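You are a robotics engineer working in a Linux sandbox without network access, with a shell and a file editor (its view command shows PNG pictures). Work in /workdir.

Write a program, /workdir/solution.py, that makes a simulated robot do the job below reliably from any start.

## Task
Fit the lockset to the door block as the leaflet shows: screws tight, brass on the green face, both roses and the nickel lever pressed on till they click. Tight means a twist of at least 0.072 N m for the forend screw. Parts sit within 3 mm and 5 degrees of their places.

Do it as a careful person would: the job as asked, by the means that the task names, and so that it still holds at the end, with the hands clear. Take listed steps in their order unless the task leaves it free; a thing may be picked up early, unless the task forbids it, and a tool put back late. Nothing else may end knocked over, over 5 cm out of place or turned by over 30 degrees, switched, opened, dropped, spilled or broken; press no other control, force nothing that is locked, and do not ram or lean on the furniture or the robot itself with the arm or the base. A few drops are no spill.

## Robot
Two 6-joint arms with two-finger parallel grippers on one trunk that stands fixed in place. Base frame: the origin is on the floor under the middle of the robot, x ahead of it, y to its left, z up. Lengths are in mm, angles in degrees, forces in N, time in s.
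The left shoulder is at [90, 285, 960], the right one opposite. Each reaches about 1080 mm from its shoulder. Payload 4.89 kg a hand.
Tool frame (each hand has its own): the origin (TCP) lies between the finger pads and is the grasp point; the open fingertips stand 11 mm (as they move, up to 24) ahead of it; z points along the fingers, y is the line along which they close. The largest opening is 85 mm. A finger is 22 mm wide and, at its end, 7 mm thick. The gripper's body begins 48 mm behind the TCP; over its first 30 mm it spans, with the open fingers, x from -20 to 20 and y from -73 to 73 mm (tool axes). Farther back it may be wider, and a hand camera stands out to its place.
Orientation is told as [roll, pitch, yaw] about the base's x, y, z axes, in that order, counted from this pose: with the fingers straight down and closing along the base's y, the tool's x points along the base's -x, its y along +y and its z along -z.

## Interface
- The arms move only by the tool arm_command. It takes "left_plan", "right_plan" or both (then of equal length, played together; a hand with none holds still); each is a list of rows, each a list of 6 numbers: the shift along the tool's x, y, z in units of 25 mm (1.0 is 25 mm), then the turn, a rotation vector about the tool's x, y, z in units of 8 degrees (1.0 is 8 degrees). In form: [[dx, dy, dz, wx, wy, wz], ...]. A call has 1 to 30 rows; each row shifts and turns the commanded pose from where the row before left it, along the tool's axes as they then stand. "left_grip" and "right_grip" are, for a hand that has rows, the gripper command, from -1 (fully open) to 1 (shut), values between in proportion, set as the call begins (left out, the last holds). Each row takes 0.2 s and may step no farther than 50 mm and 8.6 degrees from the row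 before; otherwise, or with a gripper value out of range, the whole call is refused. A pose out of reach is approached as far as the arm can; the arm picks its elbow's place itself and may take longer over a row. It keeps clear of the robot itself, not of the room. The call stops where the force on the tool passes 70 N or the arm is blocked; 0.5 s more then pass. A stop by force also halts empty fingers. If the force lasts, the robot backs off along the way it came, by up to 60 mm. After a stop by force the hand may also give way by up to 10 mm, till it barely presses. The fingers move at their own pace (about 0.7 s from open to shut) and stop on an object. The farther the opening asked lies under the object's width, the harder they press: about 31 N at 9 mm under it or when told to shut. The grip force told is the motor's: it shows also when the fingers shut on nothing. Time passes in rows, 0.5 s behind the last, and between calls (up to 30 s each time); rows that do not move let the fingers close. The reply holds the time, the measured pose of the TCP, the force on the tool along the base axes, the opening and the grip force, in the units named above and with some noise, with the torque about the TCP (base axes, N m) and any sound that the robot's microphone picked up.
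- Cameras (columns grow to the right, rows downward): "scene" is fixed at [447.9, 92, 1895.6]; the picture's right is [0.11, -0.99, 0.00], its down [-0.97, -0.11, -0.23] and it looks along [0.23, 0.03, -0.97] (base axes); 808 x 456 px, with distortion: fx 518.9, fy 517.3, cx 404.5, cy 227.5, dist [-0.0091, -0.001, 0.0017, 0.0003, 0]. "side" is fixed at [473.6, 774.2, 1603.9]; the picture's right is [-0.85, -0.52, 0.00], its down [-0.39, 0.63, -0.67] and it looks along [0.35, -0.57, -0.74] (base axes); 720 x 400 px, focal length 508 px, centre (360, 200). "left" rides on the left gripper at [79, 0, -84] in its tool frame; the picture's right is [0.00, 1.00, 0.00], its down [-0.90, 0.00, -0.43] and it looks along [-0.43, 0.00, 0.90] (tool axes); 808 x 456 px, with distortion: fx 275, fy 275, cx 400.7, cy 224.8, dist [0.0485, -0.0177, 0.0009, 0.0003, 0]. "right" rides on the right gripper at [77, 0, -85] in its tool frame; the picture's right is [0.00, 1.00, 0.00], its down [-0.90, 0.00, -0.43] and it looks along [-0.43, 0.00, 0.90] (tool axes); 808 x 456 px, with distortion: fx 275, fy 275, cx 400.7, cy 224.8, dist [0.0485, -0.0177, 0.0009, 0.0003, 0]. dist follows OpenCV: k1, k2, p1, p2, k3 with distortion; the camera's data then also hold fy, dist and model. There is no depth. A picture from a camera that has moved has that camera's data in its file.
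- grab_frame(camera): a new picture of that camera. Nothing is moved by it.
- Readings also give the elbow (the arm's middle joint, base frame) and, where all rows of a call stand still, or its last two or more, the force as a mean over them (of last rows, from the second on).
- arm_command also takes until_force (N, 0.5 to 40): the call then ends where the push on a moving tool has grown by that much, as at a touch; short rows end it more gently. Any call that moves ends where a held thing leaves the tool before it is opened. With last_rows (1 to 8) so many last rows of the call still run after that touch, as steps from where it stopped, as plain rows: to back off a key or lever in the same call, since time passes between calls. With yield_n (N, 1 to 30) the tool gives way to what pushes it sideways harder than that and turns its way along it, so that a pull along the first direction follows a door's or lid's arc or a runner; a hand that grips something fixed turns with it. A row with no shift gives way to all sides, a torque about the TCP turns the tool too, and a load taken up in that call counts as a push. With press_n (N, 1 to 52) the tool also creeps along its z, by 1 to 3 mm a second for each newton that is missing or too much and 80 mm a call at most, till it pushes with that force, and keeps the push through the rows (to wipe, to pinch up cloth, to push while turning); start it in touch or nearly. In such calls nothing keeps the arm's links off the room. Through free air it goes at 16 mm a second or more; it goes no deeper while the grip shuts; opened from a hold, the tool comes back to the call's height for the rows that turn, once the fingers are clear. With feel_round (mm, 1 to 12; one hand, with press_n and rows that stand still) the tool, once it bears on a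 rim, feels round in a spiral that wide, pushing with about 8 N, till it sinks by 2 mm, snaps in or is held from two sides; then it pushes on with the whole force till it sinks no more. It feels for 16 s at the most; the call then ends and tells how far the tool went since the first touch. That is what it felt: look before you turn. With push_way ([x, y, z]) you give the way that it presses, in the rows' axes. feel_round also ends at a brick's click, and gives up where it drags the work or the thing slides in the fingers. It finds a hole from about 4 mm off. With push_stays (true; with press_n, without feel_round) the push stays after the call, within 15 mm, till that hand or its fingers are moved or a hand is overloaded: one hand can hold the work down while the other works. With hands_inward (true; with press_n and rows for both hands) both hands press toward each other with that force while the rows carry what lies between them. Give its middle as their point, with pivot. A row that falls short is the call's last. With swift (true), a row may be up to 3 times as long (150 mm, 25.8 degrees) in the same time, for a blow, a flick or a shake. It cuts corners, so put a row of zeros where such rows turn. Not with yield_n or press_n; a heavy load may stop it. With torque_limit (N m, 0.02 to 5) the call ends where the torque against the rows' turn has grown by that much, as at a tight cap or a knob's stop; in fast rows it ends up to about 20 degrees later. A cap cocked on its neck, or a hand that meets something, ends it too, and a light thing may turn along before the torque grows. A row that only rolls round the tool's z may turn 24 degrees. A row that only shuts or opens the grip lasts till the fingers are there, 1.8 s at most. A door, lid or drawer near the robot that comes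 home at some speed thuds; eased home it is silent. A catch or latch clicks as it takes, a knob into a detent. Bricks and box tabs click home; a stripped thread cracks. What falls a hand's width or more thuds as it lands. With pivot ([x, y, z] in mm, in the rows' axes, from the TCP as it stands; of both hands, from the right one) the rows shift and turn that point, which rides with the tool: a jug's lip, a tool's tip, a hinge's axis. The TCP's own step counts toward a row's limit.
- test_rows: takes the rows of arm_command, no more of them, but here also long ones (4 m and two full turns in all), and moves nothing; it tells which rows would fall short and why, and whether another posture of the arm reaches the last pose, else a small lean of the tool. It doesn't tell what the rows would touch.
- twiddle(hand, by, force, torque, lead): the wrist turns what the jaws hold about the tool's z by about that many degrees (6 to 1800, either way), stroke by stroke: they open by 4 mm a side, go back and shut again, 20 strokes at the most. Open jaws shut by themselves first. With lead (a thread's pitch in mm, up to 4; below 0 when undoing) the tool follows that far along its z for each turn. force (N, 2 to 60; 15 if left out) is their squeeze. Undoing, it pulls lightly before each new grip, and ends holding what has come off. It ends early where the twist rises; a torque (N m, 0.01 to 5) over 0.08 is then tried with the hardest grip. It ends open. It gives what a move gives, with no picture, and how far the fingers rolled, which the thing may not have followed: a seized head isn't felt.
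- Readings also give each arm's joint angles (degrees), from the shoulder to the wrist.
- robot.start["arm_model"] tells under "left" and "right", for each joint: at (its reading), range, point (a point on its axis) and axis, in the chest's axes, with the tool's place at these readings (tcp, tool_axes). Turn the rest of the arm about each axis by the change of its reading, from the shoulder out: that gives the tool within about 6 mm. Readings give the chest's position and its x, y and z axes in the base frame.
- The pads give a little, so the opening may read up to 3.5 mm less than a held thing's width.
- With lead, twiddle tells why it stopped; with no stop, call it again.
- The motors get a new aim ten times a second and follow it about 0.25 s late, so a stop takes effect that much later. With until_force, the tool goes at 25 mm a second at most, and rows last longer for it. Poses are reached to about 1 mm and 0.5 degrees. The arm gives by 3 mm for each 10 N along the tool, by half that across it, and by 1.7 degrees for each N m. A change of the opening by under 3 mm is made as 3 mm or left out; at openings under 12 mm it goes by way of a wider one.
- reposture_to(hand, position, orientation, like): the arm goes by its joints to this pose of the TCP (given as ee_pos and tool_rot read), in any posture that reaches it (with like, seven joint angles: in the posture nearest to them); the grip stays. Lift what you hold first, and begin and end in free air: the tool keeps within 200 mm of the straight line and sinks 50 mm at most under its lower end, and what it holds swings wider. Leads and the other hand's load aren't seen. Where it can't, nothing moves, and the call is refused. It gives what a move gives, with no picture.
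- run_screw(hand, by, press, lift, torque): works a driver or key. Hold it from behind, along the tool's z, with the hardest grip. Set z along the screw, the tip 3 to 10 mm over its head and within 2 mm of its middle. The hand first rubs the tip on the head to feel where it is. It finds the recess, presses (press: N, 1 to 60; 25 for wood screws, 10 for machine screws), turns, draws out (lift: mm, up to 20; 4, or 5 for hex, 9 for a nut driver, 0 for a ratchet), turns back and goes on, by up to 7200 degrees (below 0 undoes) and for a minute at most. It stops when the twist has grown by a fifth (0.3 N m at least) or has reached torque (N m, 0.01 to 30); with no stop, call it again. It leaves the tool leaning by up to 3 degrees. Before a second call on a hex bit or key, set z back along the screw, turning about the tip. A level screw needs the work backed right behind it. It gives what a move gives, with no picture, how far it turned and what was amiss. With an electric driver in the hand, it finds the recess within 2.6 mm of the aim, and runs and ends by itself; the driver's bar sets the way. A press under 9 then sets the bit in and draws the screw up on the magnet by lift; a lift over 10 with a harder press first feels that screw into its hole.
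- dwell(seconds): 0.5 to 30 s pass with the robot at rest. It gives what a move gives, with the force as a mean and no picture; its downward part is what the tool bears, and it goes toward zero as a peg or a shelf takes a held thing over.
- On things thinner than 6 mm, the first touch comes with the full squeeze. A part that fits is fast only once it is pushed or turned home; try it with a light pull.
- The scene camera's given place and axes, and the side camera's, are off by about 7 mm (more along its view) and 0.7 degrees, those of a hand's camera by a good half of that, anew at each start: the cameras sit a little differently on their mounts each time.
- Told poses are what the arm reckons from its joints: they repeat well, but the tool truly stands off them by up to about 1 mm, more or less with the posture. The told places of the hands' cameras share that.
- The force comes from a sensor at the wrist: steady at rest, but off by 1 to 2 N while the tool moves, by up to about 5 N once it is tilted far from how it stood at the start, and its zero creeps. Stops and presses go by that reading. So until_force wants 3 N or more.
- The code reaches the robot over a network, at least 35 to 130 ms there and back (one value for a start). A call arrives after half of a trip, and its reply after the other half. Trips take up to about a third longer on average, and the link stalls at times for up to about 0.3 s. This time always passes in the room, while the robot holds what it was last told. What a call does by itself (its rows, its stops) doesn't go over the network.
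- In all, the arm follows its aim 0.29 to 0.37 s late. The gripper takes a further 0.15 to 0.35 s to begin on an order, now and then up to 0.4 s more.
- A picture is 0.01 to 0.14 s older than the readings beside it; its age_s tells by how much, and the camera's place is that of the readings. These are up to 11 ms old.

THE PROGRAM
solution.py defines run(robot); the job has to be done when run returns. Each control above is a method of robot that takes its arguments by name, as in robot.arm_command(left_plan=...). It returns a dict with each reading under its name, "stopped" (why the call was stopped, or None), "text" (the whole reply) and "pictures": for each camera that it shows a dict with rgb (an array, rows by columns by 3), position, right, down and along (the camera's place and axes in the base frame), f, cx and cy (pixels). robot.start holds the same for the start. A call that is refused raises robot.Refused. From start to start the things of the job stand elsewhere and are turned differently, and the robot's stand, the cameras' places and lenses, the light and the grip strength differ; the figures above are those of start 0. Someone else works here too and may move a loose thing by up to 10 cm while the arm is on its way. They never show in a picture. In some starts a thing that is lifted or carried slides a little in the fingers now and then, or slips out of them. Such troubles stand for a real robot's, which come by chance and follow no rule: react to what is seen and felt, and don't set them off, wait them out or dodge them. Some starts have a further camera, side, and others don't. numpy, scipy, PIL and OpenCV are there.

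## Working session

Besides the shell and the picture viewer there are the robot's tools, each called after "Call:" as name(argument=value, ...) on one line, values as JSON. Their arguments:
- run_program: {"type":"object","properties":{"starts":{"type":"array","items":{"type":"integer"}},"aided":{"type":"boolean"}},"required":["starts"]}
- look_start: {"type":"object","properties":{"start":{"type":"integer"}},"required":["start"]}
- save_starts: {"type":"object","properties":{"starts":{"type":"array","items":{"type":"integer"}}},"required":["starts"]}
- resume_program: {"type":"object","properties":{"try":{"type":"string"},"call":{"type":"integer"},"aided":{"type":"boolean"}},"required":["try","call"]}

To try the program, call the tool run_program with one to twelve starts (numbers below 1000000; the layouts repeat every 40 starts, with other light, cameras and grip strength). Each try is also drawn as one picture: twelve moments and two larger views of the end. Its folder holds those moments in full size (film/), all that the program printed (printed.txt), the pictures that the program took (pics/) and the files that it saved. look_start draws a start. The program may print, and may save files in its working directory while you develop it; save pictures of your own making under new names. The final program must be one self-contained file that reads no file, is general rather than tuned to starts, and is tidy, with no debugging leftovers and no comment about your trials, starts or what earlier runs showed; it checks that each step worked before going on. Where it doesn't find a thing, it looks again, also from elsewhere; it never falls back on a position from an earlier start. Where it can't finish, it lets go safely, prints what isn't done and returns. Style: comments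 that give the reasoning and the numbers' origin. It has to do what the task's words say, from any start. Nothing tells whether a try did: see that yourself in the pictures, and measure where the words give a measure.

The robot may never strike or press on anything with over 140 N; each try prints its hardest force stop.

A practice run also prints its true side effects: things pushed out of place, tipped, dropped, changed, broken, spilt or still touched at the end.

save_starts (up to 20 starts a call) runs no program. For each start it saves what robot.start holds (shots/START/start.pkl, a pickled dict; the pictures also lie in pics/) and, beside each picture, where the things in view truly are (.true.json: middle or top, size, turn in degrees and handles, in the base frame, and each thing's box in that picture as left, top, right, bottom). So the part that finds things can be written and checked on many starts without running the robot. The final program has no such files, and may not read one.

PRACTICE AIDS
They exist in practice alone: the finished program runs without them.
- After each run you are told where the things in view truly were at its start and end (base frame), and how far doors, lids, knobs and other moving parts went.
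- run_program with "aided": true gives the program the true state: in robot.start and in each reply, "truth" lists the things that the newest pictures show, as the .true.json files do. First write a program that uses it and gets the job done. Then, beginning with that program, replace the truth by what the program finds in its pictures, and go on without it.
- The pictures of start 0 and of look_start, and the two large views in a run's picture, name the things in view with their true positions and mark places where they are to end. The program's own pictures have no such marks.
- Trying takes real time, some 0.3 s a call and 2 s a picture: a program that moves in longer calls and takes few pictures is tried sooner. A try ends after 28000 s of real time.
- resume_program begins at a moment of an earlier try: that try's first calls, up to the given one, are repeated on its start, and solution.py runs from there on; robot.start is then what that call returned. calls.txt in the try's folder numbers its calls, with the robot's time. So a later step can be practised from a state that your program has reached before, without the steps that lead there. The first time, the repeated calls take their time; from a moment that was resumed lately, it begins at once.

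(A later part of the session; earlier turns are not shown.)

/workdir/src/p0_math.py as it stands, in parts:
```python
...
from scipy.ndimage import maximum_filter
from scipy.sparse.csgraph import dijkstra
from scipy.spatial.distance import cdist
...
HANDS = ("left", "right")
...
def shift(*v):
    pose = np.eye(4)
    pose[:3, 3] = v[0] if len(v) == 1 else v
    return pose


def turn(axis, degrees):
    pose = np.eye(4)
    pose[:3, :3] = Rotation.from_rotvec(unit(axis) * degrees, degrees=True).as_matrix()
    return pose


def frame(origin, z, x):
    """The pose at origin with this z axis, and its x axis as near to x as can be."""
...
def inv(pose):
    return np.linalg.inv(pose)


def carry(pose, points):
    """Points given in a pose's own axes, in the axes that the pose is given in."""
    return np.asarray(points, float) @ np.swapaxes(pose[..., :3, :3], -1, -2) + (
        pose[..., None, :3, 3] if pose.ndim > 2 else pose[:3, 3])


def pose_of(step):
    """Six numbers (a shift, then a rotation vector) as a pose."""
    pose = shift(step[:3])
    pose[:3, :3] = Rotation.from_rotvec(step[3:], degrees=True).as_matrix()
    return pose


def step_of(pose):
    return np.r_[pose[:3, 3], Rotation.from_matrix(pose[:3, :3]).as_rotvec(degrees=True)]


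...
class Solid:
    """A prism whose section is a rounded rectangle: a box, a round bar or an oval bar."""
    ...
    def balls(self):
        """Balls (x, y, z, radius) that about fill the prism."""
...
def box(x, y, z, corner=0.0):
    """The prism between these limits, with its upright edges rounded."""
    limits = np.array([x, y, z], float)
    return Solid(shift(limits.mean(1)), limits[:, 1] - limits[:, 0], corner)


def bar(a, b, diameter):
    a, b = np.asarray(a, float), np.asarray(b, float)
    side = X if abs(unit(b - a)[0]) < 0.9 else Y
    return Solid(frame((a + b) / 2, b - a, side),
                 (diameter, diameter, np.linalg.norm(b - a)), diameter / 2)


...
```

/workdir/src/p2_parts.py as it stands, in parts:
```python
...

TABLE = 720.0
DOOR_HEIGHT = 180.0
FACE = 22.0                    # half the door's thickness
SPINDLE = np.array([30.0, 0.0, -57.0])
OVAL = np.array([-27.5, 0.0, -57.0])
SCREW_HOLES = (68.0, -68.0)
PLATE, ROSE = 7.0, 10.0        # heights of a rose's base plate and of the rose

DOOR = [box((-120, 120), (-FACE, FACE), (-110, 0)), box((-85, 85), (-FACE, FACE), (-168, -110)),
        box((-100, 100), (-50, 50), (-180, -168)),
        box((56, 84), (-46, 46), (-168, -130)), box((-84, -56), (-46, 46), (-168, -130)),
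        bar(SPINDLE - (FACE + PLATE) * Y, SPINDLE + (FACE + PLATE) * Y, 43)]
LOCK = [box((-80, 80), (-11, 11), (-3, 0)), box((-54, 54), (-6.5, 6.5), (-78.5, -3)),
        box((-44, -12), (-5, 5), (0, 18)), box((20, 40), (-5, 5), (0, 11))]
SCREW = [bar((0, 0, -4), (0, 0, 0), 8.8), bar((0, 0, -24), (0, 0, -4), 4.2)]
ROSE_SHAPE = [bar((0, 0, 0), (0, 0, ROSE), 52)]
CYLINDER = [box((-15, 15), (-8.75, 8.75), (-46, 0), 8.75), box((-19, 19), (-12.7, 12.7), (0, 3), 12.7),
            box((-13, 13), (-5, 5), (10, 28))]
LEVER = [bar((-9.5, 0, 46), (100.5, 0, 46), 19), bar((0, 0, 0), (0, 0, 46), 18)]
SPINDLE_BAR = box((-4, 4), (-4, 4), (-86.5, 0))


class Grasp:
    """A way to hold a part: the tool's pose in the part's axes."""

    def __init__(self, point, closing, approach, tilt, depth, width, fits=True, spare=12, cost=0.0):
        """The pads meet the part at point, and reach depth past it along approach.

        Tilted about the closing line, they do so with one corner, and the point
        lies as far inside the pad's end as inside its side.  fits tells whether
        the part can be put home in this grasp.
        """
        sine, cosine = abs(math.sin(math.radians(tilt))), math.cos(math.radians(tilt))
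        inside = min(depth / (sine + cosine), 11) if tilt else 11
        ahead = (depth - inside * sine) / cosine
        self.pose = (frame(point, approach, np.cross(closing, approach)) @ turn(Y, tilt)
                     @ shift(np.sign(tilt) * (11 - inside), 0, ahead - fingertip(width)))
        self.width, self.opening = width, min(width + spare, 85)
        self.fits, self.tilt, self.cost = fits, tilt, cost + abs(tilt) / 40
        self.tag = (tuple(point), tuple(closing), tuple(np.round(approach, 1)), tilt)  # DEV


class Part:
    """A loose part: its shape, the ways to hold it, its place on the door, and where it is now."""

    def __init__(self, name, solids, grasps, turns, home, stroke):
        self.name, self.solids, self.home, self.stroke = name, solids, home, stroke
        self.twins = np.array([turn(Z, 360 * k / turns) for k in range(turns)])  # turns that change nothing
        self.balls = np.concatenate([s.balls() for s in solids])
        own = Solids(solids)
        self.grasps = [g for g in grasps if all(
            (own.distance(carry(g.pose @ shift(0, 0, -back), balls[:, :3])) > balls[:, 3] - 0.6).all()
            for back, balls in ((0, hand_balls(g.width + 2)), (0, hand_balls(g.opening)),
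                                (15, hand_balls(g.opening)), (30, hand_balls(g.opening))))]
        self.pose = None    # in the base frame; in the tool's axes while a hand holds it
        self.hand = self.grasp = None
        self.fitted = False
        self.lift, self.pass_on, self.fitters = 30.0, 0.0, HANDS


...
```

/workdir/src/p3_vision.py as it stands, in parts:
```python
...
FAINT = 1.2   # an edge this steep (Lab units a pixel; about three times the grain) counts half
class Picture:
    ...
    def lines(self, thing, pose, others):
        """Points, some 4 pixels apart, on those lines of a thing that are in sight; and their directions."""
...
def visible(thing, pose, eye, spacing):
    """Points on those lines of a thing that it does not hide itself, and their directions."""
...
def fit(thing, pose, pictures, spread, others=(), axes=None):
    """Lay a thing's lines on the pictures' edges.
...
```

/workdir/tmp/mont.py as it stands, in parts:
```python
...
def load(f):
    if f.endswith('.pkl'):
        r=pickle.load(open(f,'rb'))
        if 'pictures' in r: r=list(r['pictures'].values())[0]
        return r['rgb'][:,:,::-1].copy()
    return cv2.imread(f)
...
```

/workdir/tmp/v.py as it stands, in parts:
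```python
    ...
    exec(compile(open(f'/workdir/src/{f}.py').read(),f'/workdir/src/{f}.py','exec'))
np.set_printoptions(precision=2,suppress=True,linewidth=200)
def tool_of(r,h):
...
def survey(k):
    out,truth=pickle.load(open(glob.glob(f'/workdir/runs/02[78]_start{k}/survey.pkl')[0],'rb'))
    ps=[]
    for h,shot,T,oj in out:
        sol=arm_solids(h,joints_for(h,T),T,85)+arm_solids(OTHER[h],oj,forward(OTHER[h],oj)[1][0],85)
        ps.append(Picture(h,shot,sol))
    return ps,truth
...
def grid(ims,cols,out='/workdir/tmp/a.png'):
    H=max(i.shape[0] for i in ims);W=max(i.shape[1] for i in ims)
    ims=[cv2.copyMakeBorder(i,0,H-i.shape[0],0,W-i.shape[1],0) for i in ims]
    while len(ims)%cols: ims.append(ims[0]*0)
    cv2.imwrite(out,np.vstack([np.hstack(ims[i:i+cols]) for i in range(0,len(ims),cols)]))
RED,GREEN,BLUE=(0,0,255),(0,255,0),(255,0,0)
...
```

View /workdir/tmp/a.png

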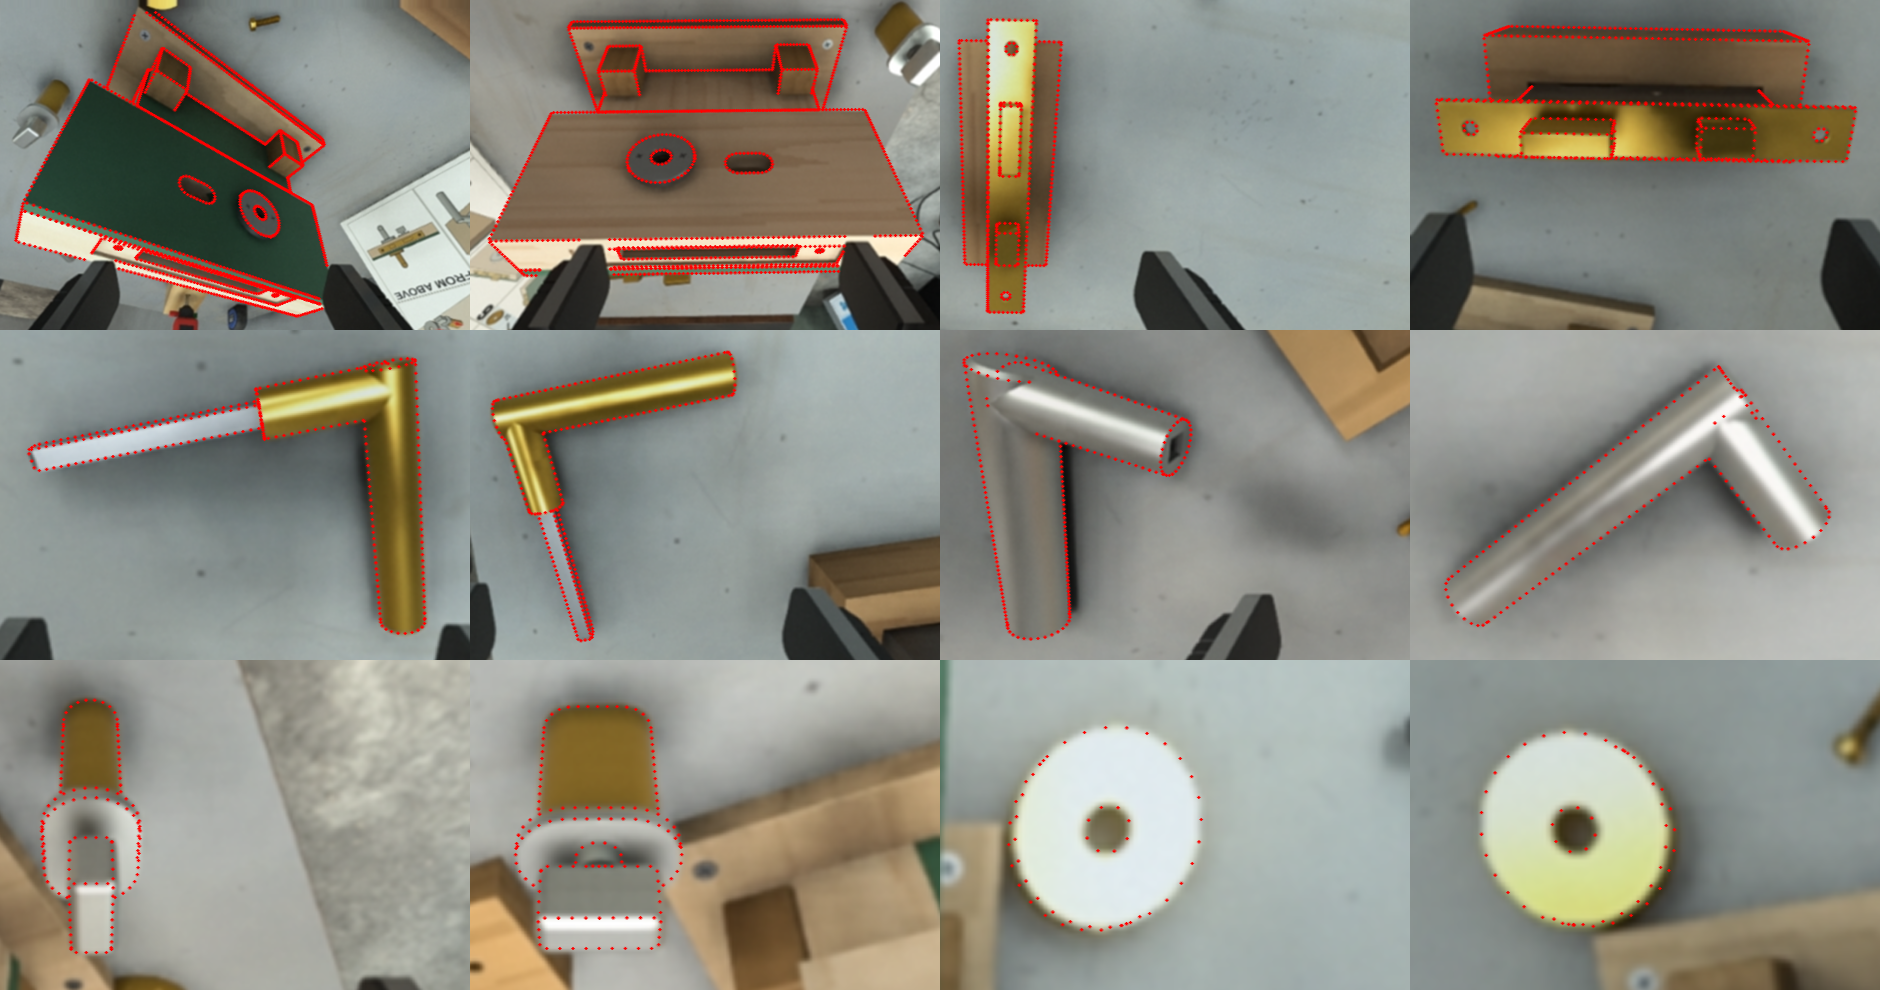

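```bash
cd /workdir && python - <<'E'
s=open('src/p2_parts.py').read()
a=s.index("TABLE = 720.0"); b=s.index("class Grasp:")
s=s[:a]+'''TABLE = 720.0
DOOR_HEIGHT = 180.0
FACE = 22.1                    # half the door's thickness
SPINDLE = np.array([30.0, 0.0, -57.0])
OVAL = np.array([-27.0, 0.0, -57.0])
SCREW_HOLES = (68.0, -68.0)
PLATE, ROSE_HEIGHT = 6.4, 10.0  # how far a rose's base plate and the rose stand off the door


class Shape:
    """Solids, flat marks on them (holes, painted lines), and how many turns about z change nothing."""

    def __init__(self, solids, marks=(), turns=1):
        self.solids, self.marks = solids, list(marks)
        self.twins = np.array([turn(Z, 360 * k / turns) for k in range(turns)])
        self.balls = np.concatenate([s.balls() for s in solids])
        self.middle = np.average([s.pose[:3, 3] for s in solids], 0, [s.size.prod() for s in solids])

    def at(self, pose):
        return [s.at(pose) for s in self.solids]


def mark(middle, out, length, width, rounded=False):
    return Solid(frame(middle, out, X), (length, width, 0), rounded * width / 2)


DOOR = Shape(
    [box((-120, 120), (-FACE, FACE), (-112, 0)), box((-85, 85), (-FACE, FACE), (-169, -112)),
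     box((-110, 110), (-60, 60), (-180, -169)), bar(SPINDLE - (FACE + PLATE) * Y, SPINDLE + (FACE + PLATE) * Y, 43.2),
     box((55.5, 82.5), (-45, 45), (-169, -131.4)), box((-82.5, -55.5), (-45, 45), (-169, -131.4))],
    [mark((0, 0, 0), Z, 160.8, 22.8), mark((0, 0, -3.2), Z, 108.6, 14.2), mark((0, 14.1, 0), Z, 240, 0)]
    + [mark((x, 0, -3.2), Z, 4.3, 4.3, True) for x in SCREW_HOLES]
    + [mark(OVAL + FACE * out, out, 31.2, 18.1, True) for out in (Y, -Y)]
    + [mark(SPINDLE + (FACE + PLATE) * out, out, 13, 13, True) for out in (Y, -Y)])
LOCK = Shape([box((-80, 80), (-11, 11), (-2.6, 0)), box((-54, 54), (-6.5, 6.5), (-78.5, -2.6)),
              box((-44, -12), (-4.7, 4.7), (0, 18)), box((20.2, 39.6), (-5.8, 5.8), (0, 12.5))],
             [mark((x, 0, 0), Z, 5.4, 5.4, True) for x in SCREW_HOLES])
SCREW = Shape([bar((0, 0, -4), (0, 0, 0), 8.8), bar((0, 0, -24), (0, 0, -4), 4.2)], turns=24)
ROSE = Shape([bar((0, 0, 0), (0, 0, ROSE_HEIGHT), 51.6)],
             [mark((0, 0, ROSE_HEIGHT), Z, 12.1, 12.1, True), mark((0, 0, 0), -Z, 45, 45, True)], turns=24)
CYLINDER = Shape([box((-14.8, 14.8), (-8.3, 8.3), (-46, 0), 8.3), box((-19.3, 19.3), (-12.7, 12.7), (0, 3.5), 12.7),
                  bar((0, 0, 3.5), (0, 0, 11), 10.7), box((-13, 13), (-5, 5), (11, 27))], turns=2)
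NICKEL_LEVER = Shape([bar((-8.8, 0, 46), (99.8, 0, 46), 18.7), bar((0, 0, 0), (0, 0, 46), 18)],
                     [mark((0, 0, 0), -Z, 8.6, 8.6)])
BRASS_LEVER = Shape(NICKEL_LEVER.solids + [box((-4, 4), (-4, 4), (-86.3, 0))])

# What else stands on the table, each with its origin on the table top.
SLOTTED_BLOCK = Shape([box((-75, 75), (-30, 30), (0, 43.6))], turns=2)
LOCK_IN_BLOCK = shift(0, 0, 90.8)
DRILLED_BLOCK = Shape([box((-75, 75), (-28, 28), (0, 18))], turns=2)
TOOL_BLOCK = Shape([box((-95, 95), (-35, 35), (0, 70)), box((21, 63), (-21, 21), (100, 226), 6),
                    bar((-42, 0, 100), (-42, 0, 196), 30)])


'''+s[b:]
s=s[:s.index("class Part:")]
open('src/p2_parts.py','w').write(s)
E
cat >> src/p3_vision.py <<'E'


class Overhead:
    """Pictures redrawn as seen from straight above, and blended, for a patch of the table."""

    def __init__(self, pictures, corner, size, others, cell=2.0):
        """The patch begins at the pose corner and spans size along that pose's x and y."""
        self.views = [(picture, picture.uncovered(list(others))) for picture in pictures]
        self.corner, self.cell, self.cells = corner, cell, tuple(int(length / cell) for length in size)

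    def blend(self, height, measure):
        """The mean of measure(colours) over the pictures, for the plane this high above the table."""
        plane = self.corner @ shift(0, 0, height)
        total, weights = 0, 0.01
        for picture, uncovered in self.views:
            local = inv(picture.pose) @ plane
            warp = picture.lens @ local[:3, [0, 1, 3]] * [self.cell, self.cell, 1]
            colours, free = (cv2.warpPerspective(layer, warp, self.cells, flags=cv2.INTER_LINEAR | cv2.WARP_INVERSE_MAP)
                             for layer in (picture.lab, uncovered))
            x, y = np.meshgrid(*[np.arange(count, dtype=np.float32) for count in self.cells], sparse=True)
            eye = np.float32(inv(local)[:3, 3])
            squared = (x * self.cell - eye[0]) ** 2 + (y * self.cell - eye[1]) ** 2 + eye[2] ** 2
            # A near and steep view counts most.
            weight = (free > 0.99) * (warp[2, 0] * x + warp[2, 1] * y + warp[2, 2] > 0) * (
                eye[2] ** 2 / squared) ** 1.5 * np.minimum(400 ** 2 / squared, 2)
            total, weights = total + measure(colours) * weight[..., None], weights + weight
        return np.float32(total / weights[..., None])

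    @staticmethod
    def grain(colours):
        """How plainly each pixel lies on an edge, as a vector at twice the edge's angle."""
        colours = cv2.GaussianBlur(colours, (0, 0), 0.7)
        x, y = (cv2.Sobel(colours, -1, *order, scale=1 / 8) for order in ((1, 0), (0, 1)))
        xx, yy, xy = (cv2.transform(a * b, np.ones((1, 3))) for a, b in ((x, x), (y, y), (x, y)))
        return np.dstack([yy - xx, -2 * xy]) / (xx + yy + (1.5 * FAINT) ** 2)[..., None]

    def peaks(self, worth, count):
        """Rows and columns of the highest separate peaks."""
        rows, columns = np.nonzero((worth == maximum_filter(worth, round(24 / self.cell))) & (worth > 0))
        best = np.argsort(-worth[rows, columns])[:count]
        return zip(rows[best], columns[best])

    def search(self, shape, rest, count):
        """The likeliest poses of a shape that lies on the table as in rest, but anywhere and turned anyhow."""
        middle = carry(rest, shape.middle) * (X + Y)
        rest = shift(-middle) @ rest
        points, ways = visible(shape, rest, 1e5 * Z, 4.0)
        keep = np.random.default_rng(0).permutation(np.flatnonzero(np.abs(ways[:, 2]) < 0.7))
        layers = np.rint(points[keep, 2] / 16)
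        keep = keep[[(layers == layer).mean() > 0.12 for layer in layers]][:64]
        points, angles = points[keep], np.arctan2(ways[keep, 1], ways[keep, 0])
        layers, radius = np.rint(points[:, 2] / 16), np.linalg.norm(points[:, :2], axis=1).max()
        stride = 1 + round(radius / 120)   # a large thing may be sought in larger steps
        cell, answers = self.cell * stride, {}
        rim = math.ceil(radius / cell) + 1
        for layer in set(layers):
            grain = self.blend(points[layers == layer, 2].mean(), self.grain)
            answers[layer] = [np.pad(cv2.dilate(np.maximum(grain @ np.float32([math.cos(a), math.sin(a)]), 0),
                                                np.ones((2 * stride + 1,) * 2))[::stride, ::stride], rim)
                              for a in np.arange(8) * math.pi / 4]
        height, width = grain[::stride, ::stride].shape[:2]
        best, best_yaw = np.zeros((2, height, width), np.float32)
        period = 360 / len(shape.twins) if abs(rest[2, 2]) > 0.9 else 360
        for yaw in np.arange(0, period, min(100 * cell / radius, 15)):
            offsets = np.rint(carry(turn(Z, yaw), points)[:, :2] / cell).astype(int) + rim
            bins = np.rint((angles + math.radians(yaw)) * 8 / math.pi).astype(int) % 8
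            worth = np.zeros_like(best)
            for layer, k, (column, row) in zip(layers, bins, offsets):
                worth += answers[layer][k][row:row + height, column:column + width]
            best_yaw[worth > best] = yaw
            np.maximum(best, worth, out=best)
        return [self.corner @ shift(column * cell, row * cell, 0) @ turn(Z, best_yaw[row, column]) @ rest
                for row, column in self.peaks(best, count)]


def calibrate(pictures, door):
    """The door's pose, and how each hand's camera really sits, from many views of the door.

    A camera is off its told place by some 4 mm and half a degree, and the hand
    itself by up to 1 mm in each posture.
    """
    sights = []
    for picture in pictures:
        seen = fit(DOOR, door, [picture], (6, 6, 6, 0.8, 0.8, 1.2))
        if seen.share > 0.55 and seen.count > 250:
            weight = inv(np.linalg.cholesky(4 * seen.doubt + np.diag([0.4] * 3 + [0.06] * 3) ** 2))
            sights.append((picture, inv(picture.pose) @ seen.pose, weight))

    def unpack(x):
        return door @ shift(x[:3]) @ turn(Z, x[3]), dict(zip(HANDS, (pose_of(x[4:10]), pose_of(x[10:]))))

    def misfit(x):
        pose, mounts = unpack(x)
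        return np.concatenate([weight @ step_of(inv(pose) @ picture.told @ mounts[picture.hand] @ seen)
                               for picture, seen, weight in sights]
                              + [x[4:] / (([5] * 3 + [0.5] * 3) * 2), [(pose[2, 3] - TABLE - DOOR_HEIGHT) / 0.5]])

    door, mounts = unpack(least_squares(misfit, np.zeros(16), loss="soft_l1", f_scale=1.5).x)
    for picture in pictures:
        picture.pose = picture.told @ mounts[picture.hand]
    return door, mounts, [picture.hand for picture, _, _ in sights]
E
sed -i 's/^from scipy.sparse.csgraph/from scipy.optimize import least_squares\nfrom scipy.sparse.csgraph/' src/p0_math.py
cat > tmp/t5.py <<'E'
from v import *
res={}
for k in [0,1,2,3,4,5,6,7,8,9,10,11,12,13,14,15,16,18,28,32,34,35]:
    ps,truth=survey(k); t=time.time()
    o=Overhead(ps,shift(450,-450,TABLE),(750,1200),[])
    c=o.search(DOOR,shift(0,0,180),4); t1=time.time()
    c=[P@turn(Z,a) for P in c[:3] for a in (0,180)]
    fs=[]
    for P in c:
        n=[len(p.lines(DOOR,P,[])[0]) for p in ps]; use=[ps[i] for i in np.argsort(n)[::-1][:3]]
        f=[fit(DOOR,P,[p],(8,8,5,.7,.7,3)) for p in use]; fs.append((np.mean([x.share for x in f]),f[0].pose))
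    sh=[round(float(x[0]),2) for x in fs]; P=max(fs,key=lambda x:x[0])[1]; t2=time.time()
    D=shift(*P[:2,3],900)@turn(Z,math.degrees(math.atan2(P[1,0],P[0,0])))
    for i in range(2): D,m,used=calibrate(ps,D)
    print(k,sh,step_of(D)[[0,1,2,5]],[step_of(m[h]).round(1).tolist() for h in HANDS],used.count('left'),used.count('right'),np.round([t1-t,t2-t1,time.time()-t2],1))
    res[k]=D,m
pickle.dump(res,open('cal28.pkl','wb'))
E
cd tmp && time python t5.py
```

```text
0 [0.69, 0.85, 0.39, 0.42, 0.39, 0.38] [770.62 130.63 900.     0.01] [[-2.4, 7.5, 7.2, -0.0, -0.0, -0.8], [0.0, 0.0, 0.0, 0.0, 0.0, 0.0]] 3 0 [0.6 1.1 0.6]
1 [0.72, 0.88, 0.28, 0.24, 0.28, 0.24] [ 769.88 -122.12  899.96   -0.09] [[0.0, -0.0, -0.0, 0.0, 0.0, 0.0], [1.4, 5.6, -0.7, -0.6, 0.2, -0.1]] 0 3 [0.5 0.9 0.5]
2 [0.81, 0.7, 0.3, 0.3, 0.22, 0.2] [769.69  81.47 899.84  -0.05] [[5.7, -0.8, -8.2, -0.1, -0.2, 0.0], [1.4, 0.0, 1.0, -0.2, -0.2, -0.1]] 3 2 [0.5 1.1 1. ]
3 [0.78, 0.66, 0.21, 0.22, 0.22, 0.2] [720.41  30.21 900.09  -0.02] [[-4.6, -0.5, -0.8, -0.3, 0.5, -0.1], [1.7, -0.8, 6.7, 0.1, 0.1, 0.2]] 3 3 [0.5 1.  0.8]
4 [0.82, 0.7, 0.35, 0.33, 0.29, 0.3] [769.65  80.87 900.05   0.1 ] [[0.6, -4.9, -0.1, -0.2, 0.1, -0.1], [2.4, 0.1, 13.5, 0.0, 0.1, 0.1]] 3 2 [0.6 1.  0.7]
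5 [0.79, 0.67, 0.22, 0.21, 0.19, 0.2] [719.92  30.87 900.02  -0.02] [[2.0, -0.1, -3.6, -0.2, 0.2, -0.1], [-1.0, -1.2, 5.0, -0.1, -0.8, 0.3]] 3 3 [0.5 1.2 0.7]
6 [0.8, 0.67, 0.52, 0.44, 0.35, 0.32] [770.16  30.67 900.17   0.11] [[-2.0, -2.0, 6.4, -0.0, -0.0, -0.3], [-2.0, 0.3, -1.5, 0.1, 0.3, -0.2]] 3 3 [0.6 1.1 0.8]
7 [0.8, 0.67, 0.51, 0.45, 0.24, 0.25] [770.46  30.31 900.05  -0.04] [[-2.8, -2.0, -0.3, 0.3, -0.1, -0.3], [-1.0, -1.6, 6.8, 0.2, -0.1, -0.1]] 3 3 [0.6 1.2 0.7]
8 [0.81, 0.68, 0.28, 0.29, 0.29, 0.29] [820.46  29.94 899.94  -0.02] [[-0.5, -2.9, 0.3, -0.4, 0.1, -0.1], [-2.4, 1.7, 7.7, -0.4, -0.2, -0.0]] 3 3 [0.5 1.1 0.6]
9 [0.8, 0.66, 0.35, 0.34, 0.26, 0.23] [769.56  80.28 899.96   0.04] [[-0.3, 2.2, -2.7, -0.7, -0.3, -0.1], [3.5, 1.9, -0.9, 0.0, 0.1, -0.3]] 3 2 [0.5 1.1 0.6]
10 [0.82, 0.67, 0.3, 0.31, 0.37, 0.39] [720.64  30.61 900.01   0.12] [[2.8, 2.5, -5.9, 0.3, 0.4, 0.3], [6.1, -3.9, -0.0, 0.1, 0.1, 0.2]] 3 2 [0.5 1.  0.7]
11 [0.83, 0.68, 0.21, 0.2, 0.47, 0.37] [719.46  80.53 900.1    0.12] [[-1.0, 2.7, 1.3, -0.2, -0.3, 0.1], [0.2, -5.2, 6.3, -0.1, 0.0, -0.1]] 4 3 [0.5 1.1 0.9]
12 [0.82, 0.68, 0.26, 0.25, 0.23, 0.21] [720.45  30.81 899.93   0.05] [[0.1, 2.7, -4.3, -0.0, -0.4, 0.4], [2.5, 1.8, -1.3, 0.2, 0.2, 0.1]] 3 2 [0.6 1.2 0.9]
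13 [0.81, 0.66, 0.27, 0.27, 0.25, 0.27] [770.26 -19.59 899.98   0.04] [[2.1, -1.5, 0.7, 0.3, 0.0, -0.2], [-2.6, -1.5, 0.3, -0.3, 0.1, -0.4]] 4 4 [0.7 1.5 1. ]
14 [0.81, 0.66, 0.18, 0.15, 0.22, 0.23] [770.44 -21.01 899.99   0.  ] [[1.3, -1.8, -10.2, 0.3, 0.6, -0.1], [-2.9, -0.6, 0.1, -0.2, 0.2, 0.2]] 3 4 [0.6 1.1 1. ]
15 [0.85, 0.71, 0.29, 0.28, 0.3, 0.3] [769.72 380.3  900.09  -0.03] [[-0.7, 0.4, 1.8, 0.5, 0.2, -0.3], [0.6, -4.9, 4.1, 0.3, 0.1, -0.5]] 4 1 [0.6 1.2 0.8]
16 [0.82, 0.68, 0.24, 0.22, 0.29, 0.32] [771.33 -19.33 900.     0.04] [[-1.0, 1.1, -3.0, 0.3, 0.2, 0.0], [2.0, 0.9, -0.0, 0.1, -0.0, 0.2]] 4 3 [0.6 1.  0.9]
18 [0.59, 0.83, 0.27, 0.25, 0.29, 0.3] [812.22 220.44 900.09 -44.95] [[-3.4, 4.5, 9.0, -0.3, -0.2, 0.1], [-1.0, 1.0, 6.4, -0.1, -0.2, -0.3]] 5 2 [0.6 1.  1.1]
28 [0.85, 0.68, 0.64, 0.52, 0.45, 0.39] [719.83 230.13 900.08   0.  ] [[0.9, -0.7, -1.8, -0.0, -0.1, -0.2], [-1.4, 3.4, 6.7, 0.1, 0.0, 0.1]] 5 2 [0.6 1.2 0.9]
32 [0.67, 0.82, 0.29, 0.27, 0.26, 0.26] [720.14 330.87 899.94   0.14] [[-1.0, 4.9, 1.8, -0.2, -0.0, -0.1], [1.4, 1.9, 0.4, 0.3, 0.0, 0.3]] 4 1 [0.6 1.2 0.8]
34 [0.77, 0.65, 0.35, 0.36, 0.25, 0.25] [812.93  77.3  900.06 -45.06] [[-2.9, 1.1, -1.8, 0.1, 0.3, -0.2], [3.5, 1.4, 4.5, 0.1, 0.1, -0.0]] 5 2 [0.6 0.9 0.9]
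35 [0.86, 0.73, 0.38, 0.39, 0.38, 0.38] [812.44 149.36 899.99 -44.94] [[-1.6, 2.2, 1.6, -0.3, 0.4, 0.2], [-3.2, 4.0, 5.4, 0.1, -0.2, -0.5]] 5 2 [0.5 1.  1. ]
real	0m58.454s
user	1m37.774s
sys	0m1.231s
```

```bash
cd /workdir/tmp && cat > t6.py <<'E'
from v import *
R=pickle.load(open('cal28.pkl','rb'))
ims=[]
for k in R:
    ps,truth=survey(k); D,m=R[k]; yaw=step_of(D)[5]
    if k in (10,18,28,11): print(truth.keys()) if k==10 else 0
    s=''
    for n in truth:
        if any(w in n for w in ('leaflet','electric','tape','tool')):
            t=truth[n][0]; s+=f" {n[:6]} {carry(inv(D),t['centre'])[:2].round().astype(int).tolist()} {t['yaw']-yaw:.0f}"
    print(k,s)
    if k in (10,18,28,34):
        for p in ps: p.pose=p.told@m[p.hand]
        o=Overhead(ps,D@shift(-300,-800,-180),(900,1600),[],2.0)
        im=np.uint8(np.clip(cv2.cvtColor(o.blend(0,lambda c:c),cv2.COLOR_Lab2BGR)*255,0,255))
        for x in range(0,900,100):
            for y in range(0,1600,100): cv2.circle(im,(x//2,y//2),2,RED if x!=300 and y!=800 else BLUE,-1)
        ims.append(np.ascontiguousarray(im[::-1,::-1].transpose(1,0,2)))
grid(ims,2)
E
python t6.py
```

```text
Traceback (most recent call last):
  File "/workdir/tmp/t6.py", line 10, in <module>
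    t=truth[n][0]; s+=f" {n[:6]} {carry(inv(D),t['centre'])[:2].round().astype(int).tolist()} {t['yaw']-yaw:.0f}"
                                                                                               ~^^^^^^^
KeyError: 'yaw'
```

View /workdir/tmp/a.png

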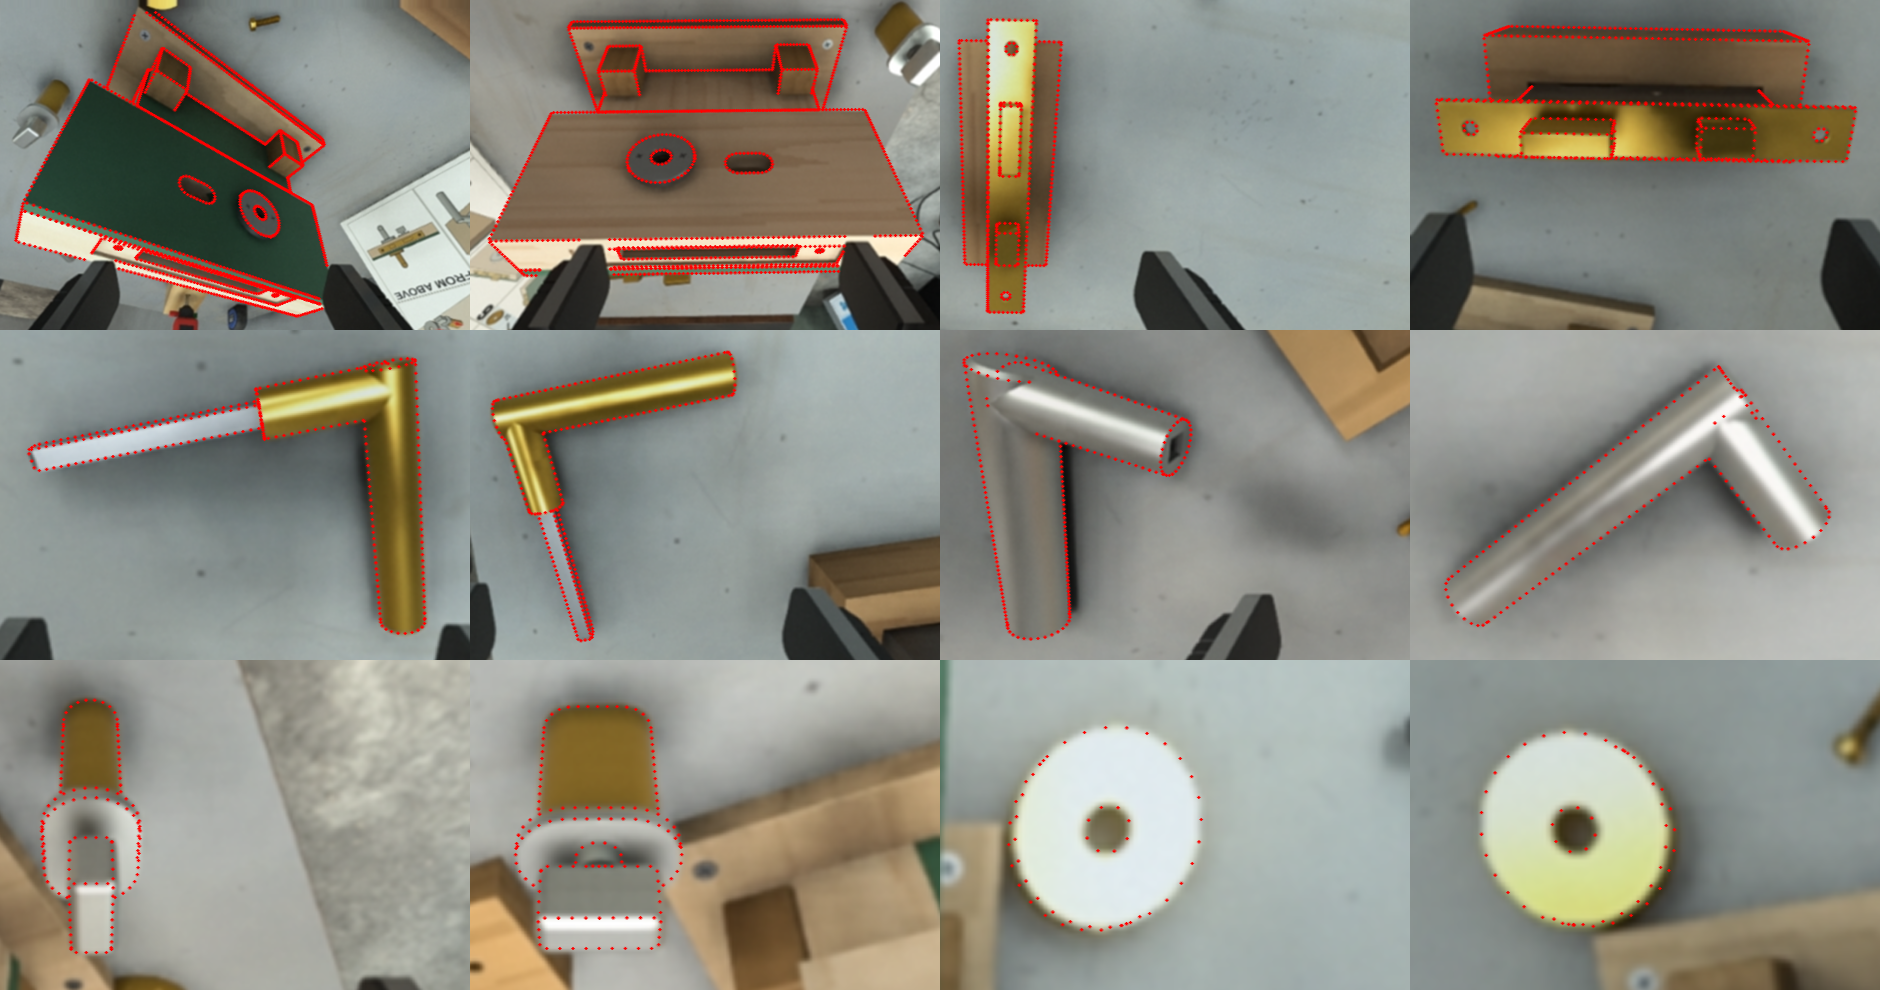

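```bash
cd /workdir/tmp && sed -i 's/^np.set_printoptions/import os\nif os.path.exists("\/workdir\/tmp\/a.png"): os.remove("\/workdir\/tmp\/a.png")\nnp.set_printoptions/' v.py && sed -i "s/{t\['yaw'\]-yaw:.0f}/{t.get('yaw',999)-yaw:.0f}/" t6.py && python t6.py
```

```text
0  electr [147, -303] -69 electr [148, -303] 999 tool b [163, -342] -69
1  electr [194, -217] -73 electr [194, -217] 999 tool b [208, -258] -73
2  electr [75, -325] -103 tool b [66, -367] -103 electr [76, -325] 999
3  leafle [313, 252] -99 electr [217, -287] -100 tool b [211, -329] -100 electr [217, -287] 999
4  electr [212, -175] -79 electr [213, -175] 999 tool b [221, -217] -79
5  leafle [358, 194] -82 electr [150, -264] -111 tool b [136, -304] -111 electr [151, -265] 999
6  electr [231, -194] -81 electr [232, -194] 999 tool b [239, -236] -81
7  electr [185, -286] -95 tool b [183, -328] -95
8  electr [43, -308] -94 tool b [42, -351] -94 electr [44, -308] 999
9  electr [134, -311] -95 tool b [131, -353] -95 electr [135, -311] 999
dict_keys(['mortise lock', 'brass lever', 'thumbturn cylinder', 'forend screw', 'brass rose', 'nickel rose', 'nickel lever', 'slotted block', 'leaflet', 'electric cross screwdriver', 'drilled block', 'way bar (green end pushed in: it drives in; red: o', 'cross screwdriver', 'tool block', 'electric cross screwdriver shaft'])
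10  leafle [335, 325] -96 electr [203, -214] -102 tool b [195, -256] -102 electr [204, -214] 999
11  leafle [338, 252] -81 electr [96, -319] -69 electr [96, -318] 999 tool b [111, -358] -69
12  leafle [334, 198] -75 electr [225, -249] -90 tool b [227, -291] -90 electr [226, -249] 999
13  leafle [339, 244] -94 electr [184, -265] -97 tool b [180, -308] -97 electr [185, -265] 999
14  leafle [307, 266] -84 electr [95, -302] -77 electr [95, -302] 999 tool b [105, -343] -77
15  electr [167, -173] -87 electr [167, -172] 999 leafle [310, 332] -91 tool b [170, -215] -87
16  leafle [338, 291] -80 electr [167, -244] -116 tool b [149, -283] -116 electr [167, -245] 999
18  electr [112, -299] -88 electr [112, -298] 1044 tool b [114, -341] -88 tape m [411, -470] -77
28  leafle [349, 238] -92 electr [118, -312] -101 electr [118, -312] 999 tool b [111, -354] -101
32  leafle [273, 334] -88 electr [231, -283] -117 electr [232, -283] 999 tool b [213, -321] -117
34  electr [150, -239] -102 electr [150, -239] 1044 tape m [410, -469] -77 tool b [143, -281] -102
35  electr [144, -185] -117 electr [145, -185] 1044 tool b [126, -223] -117 tape m [411, -471] -77
```

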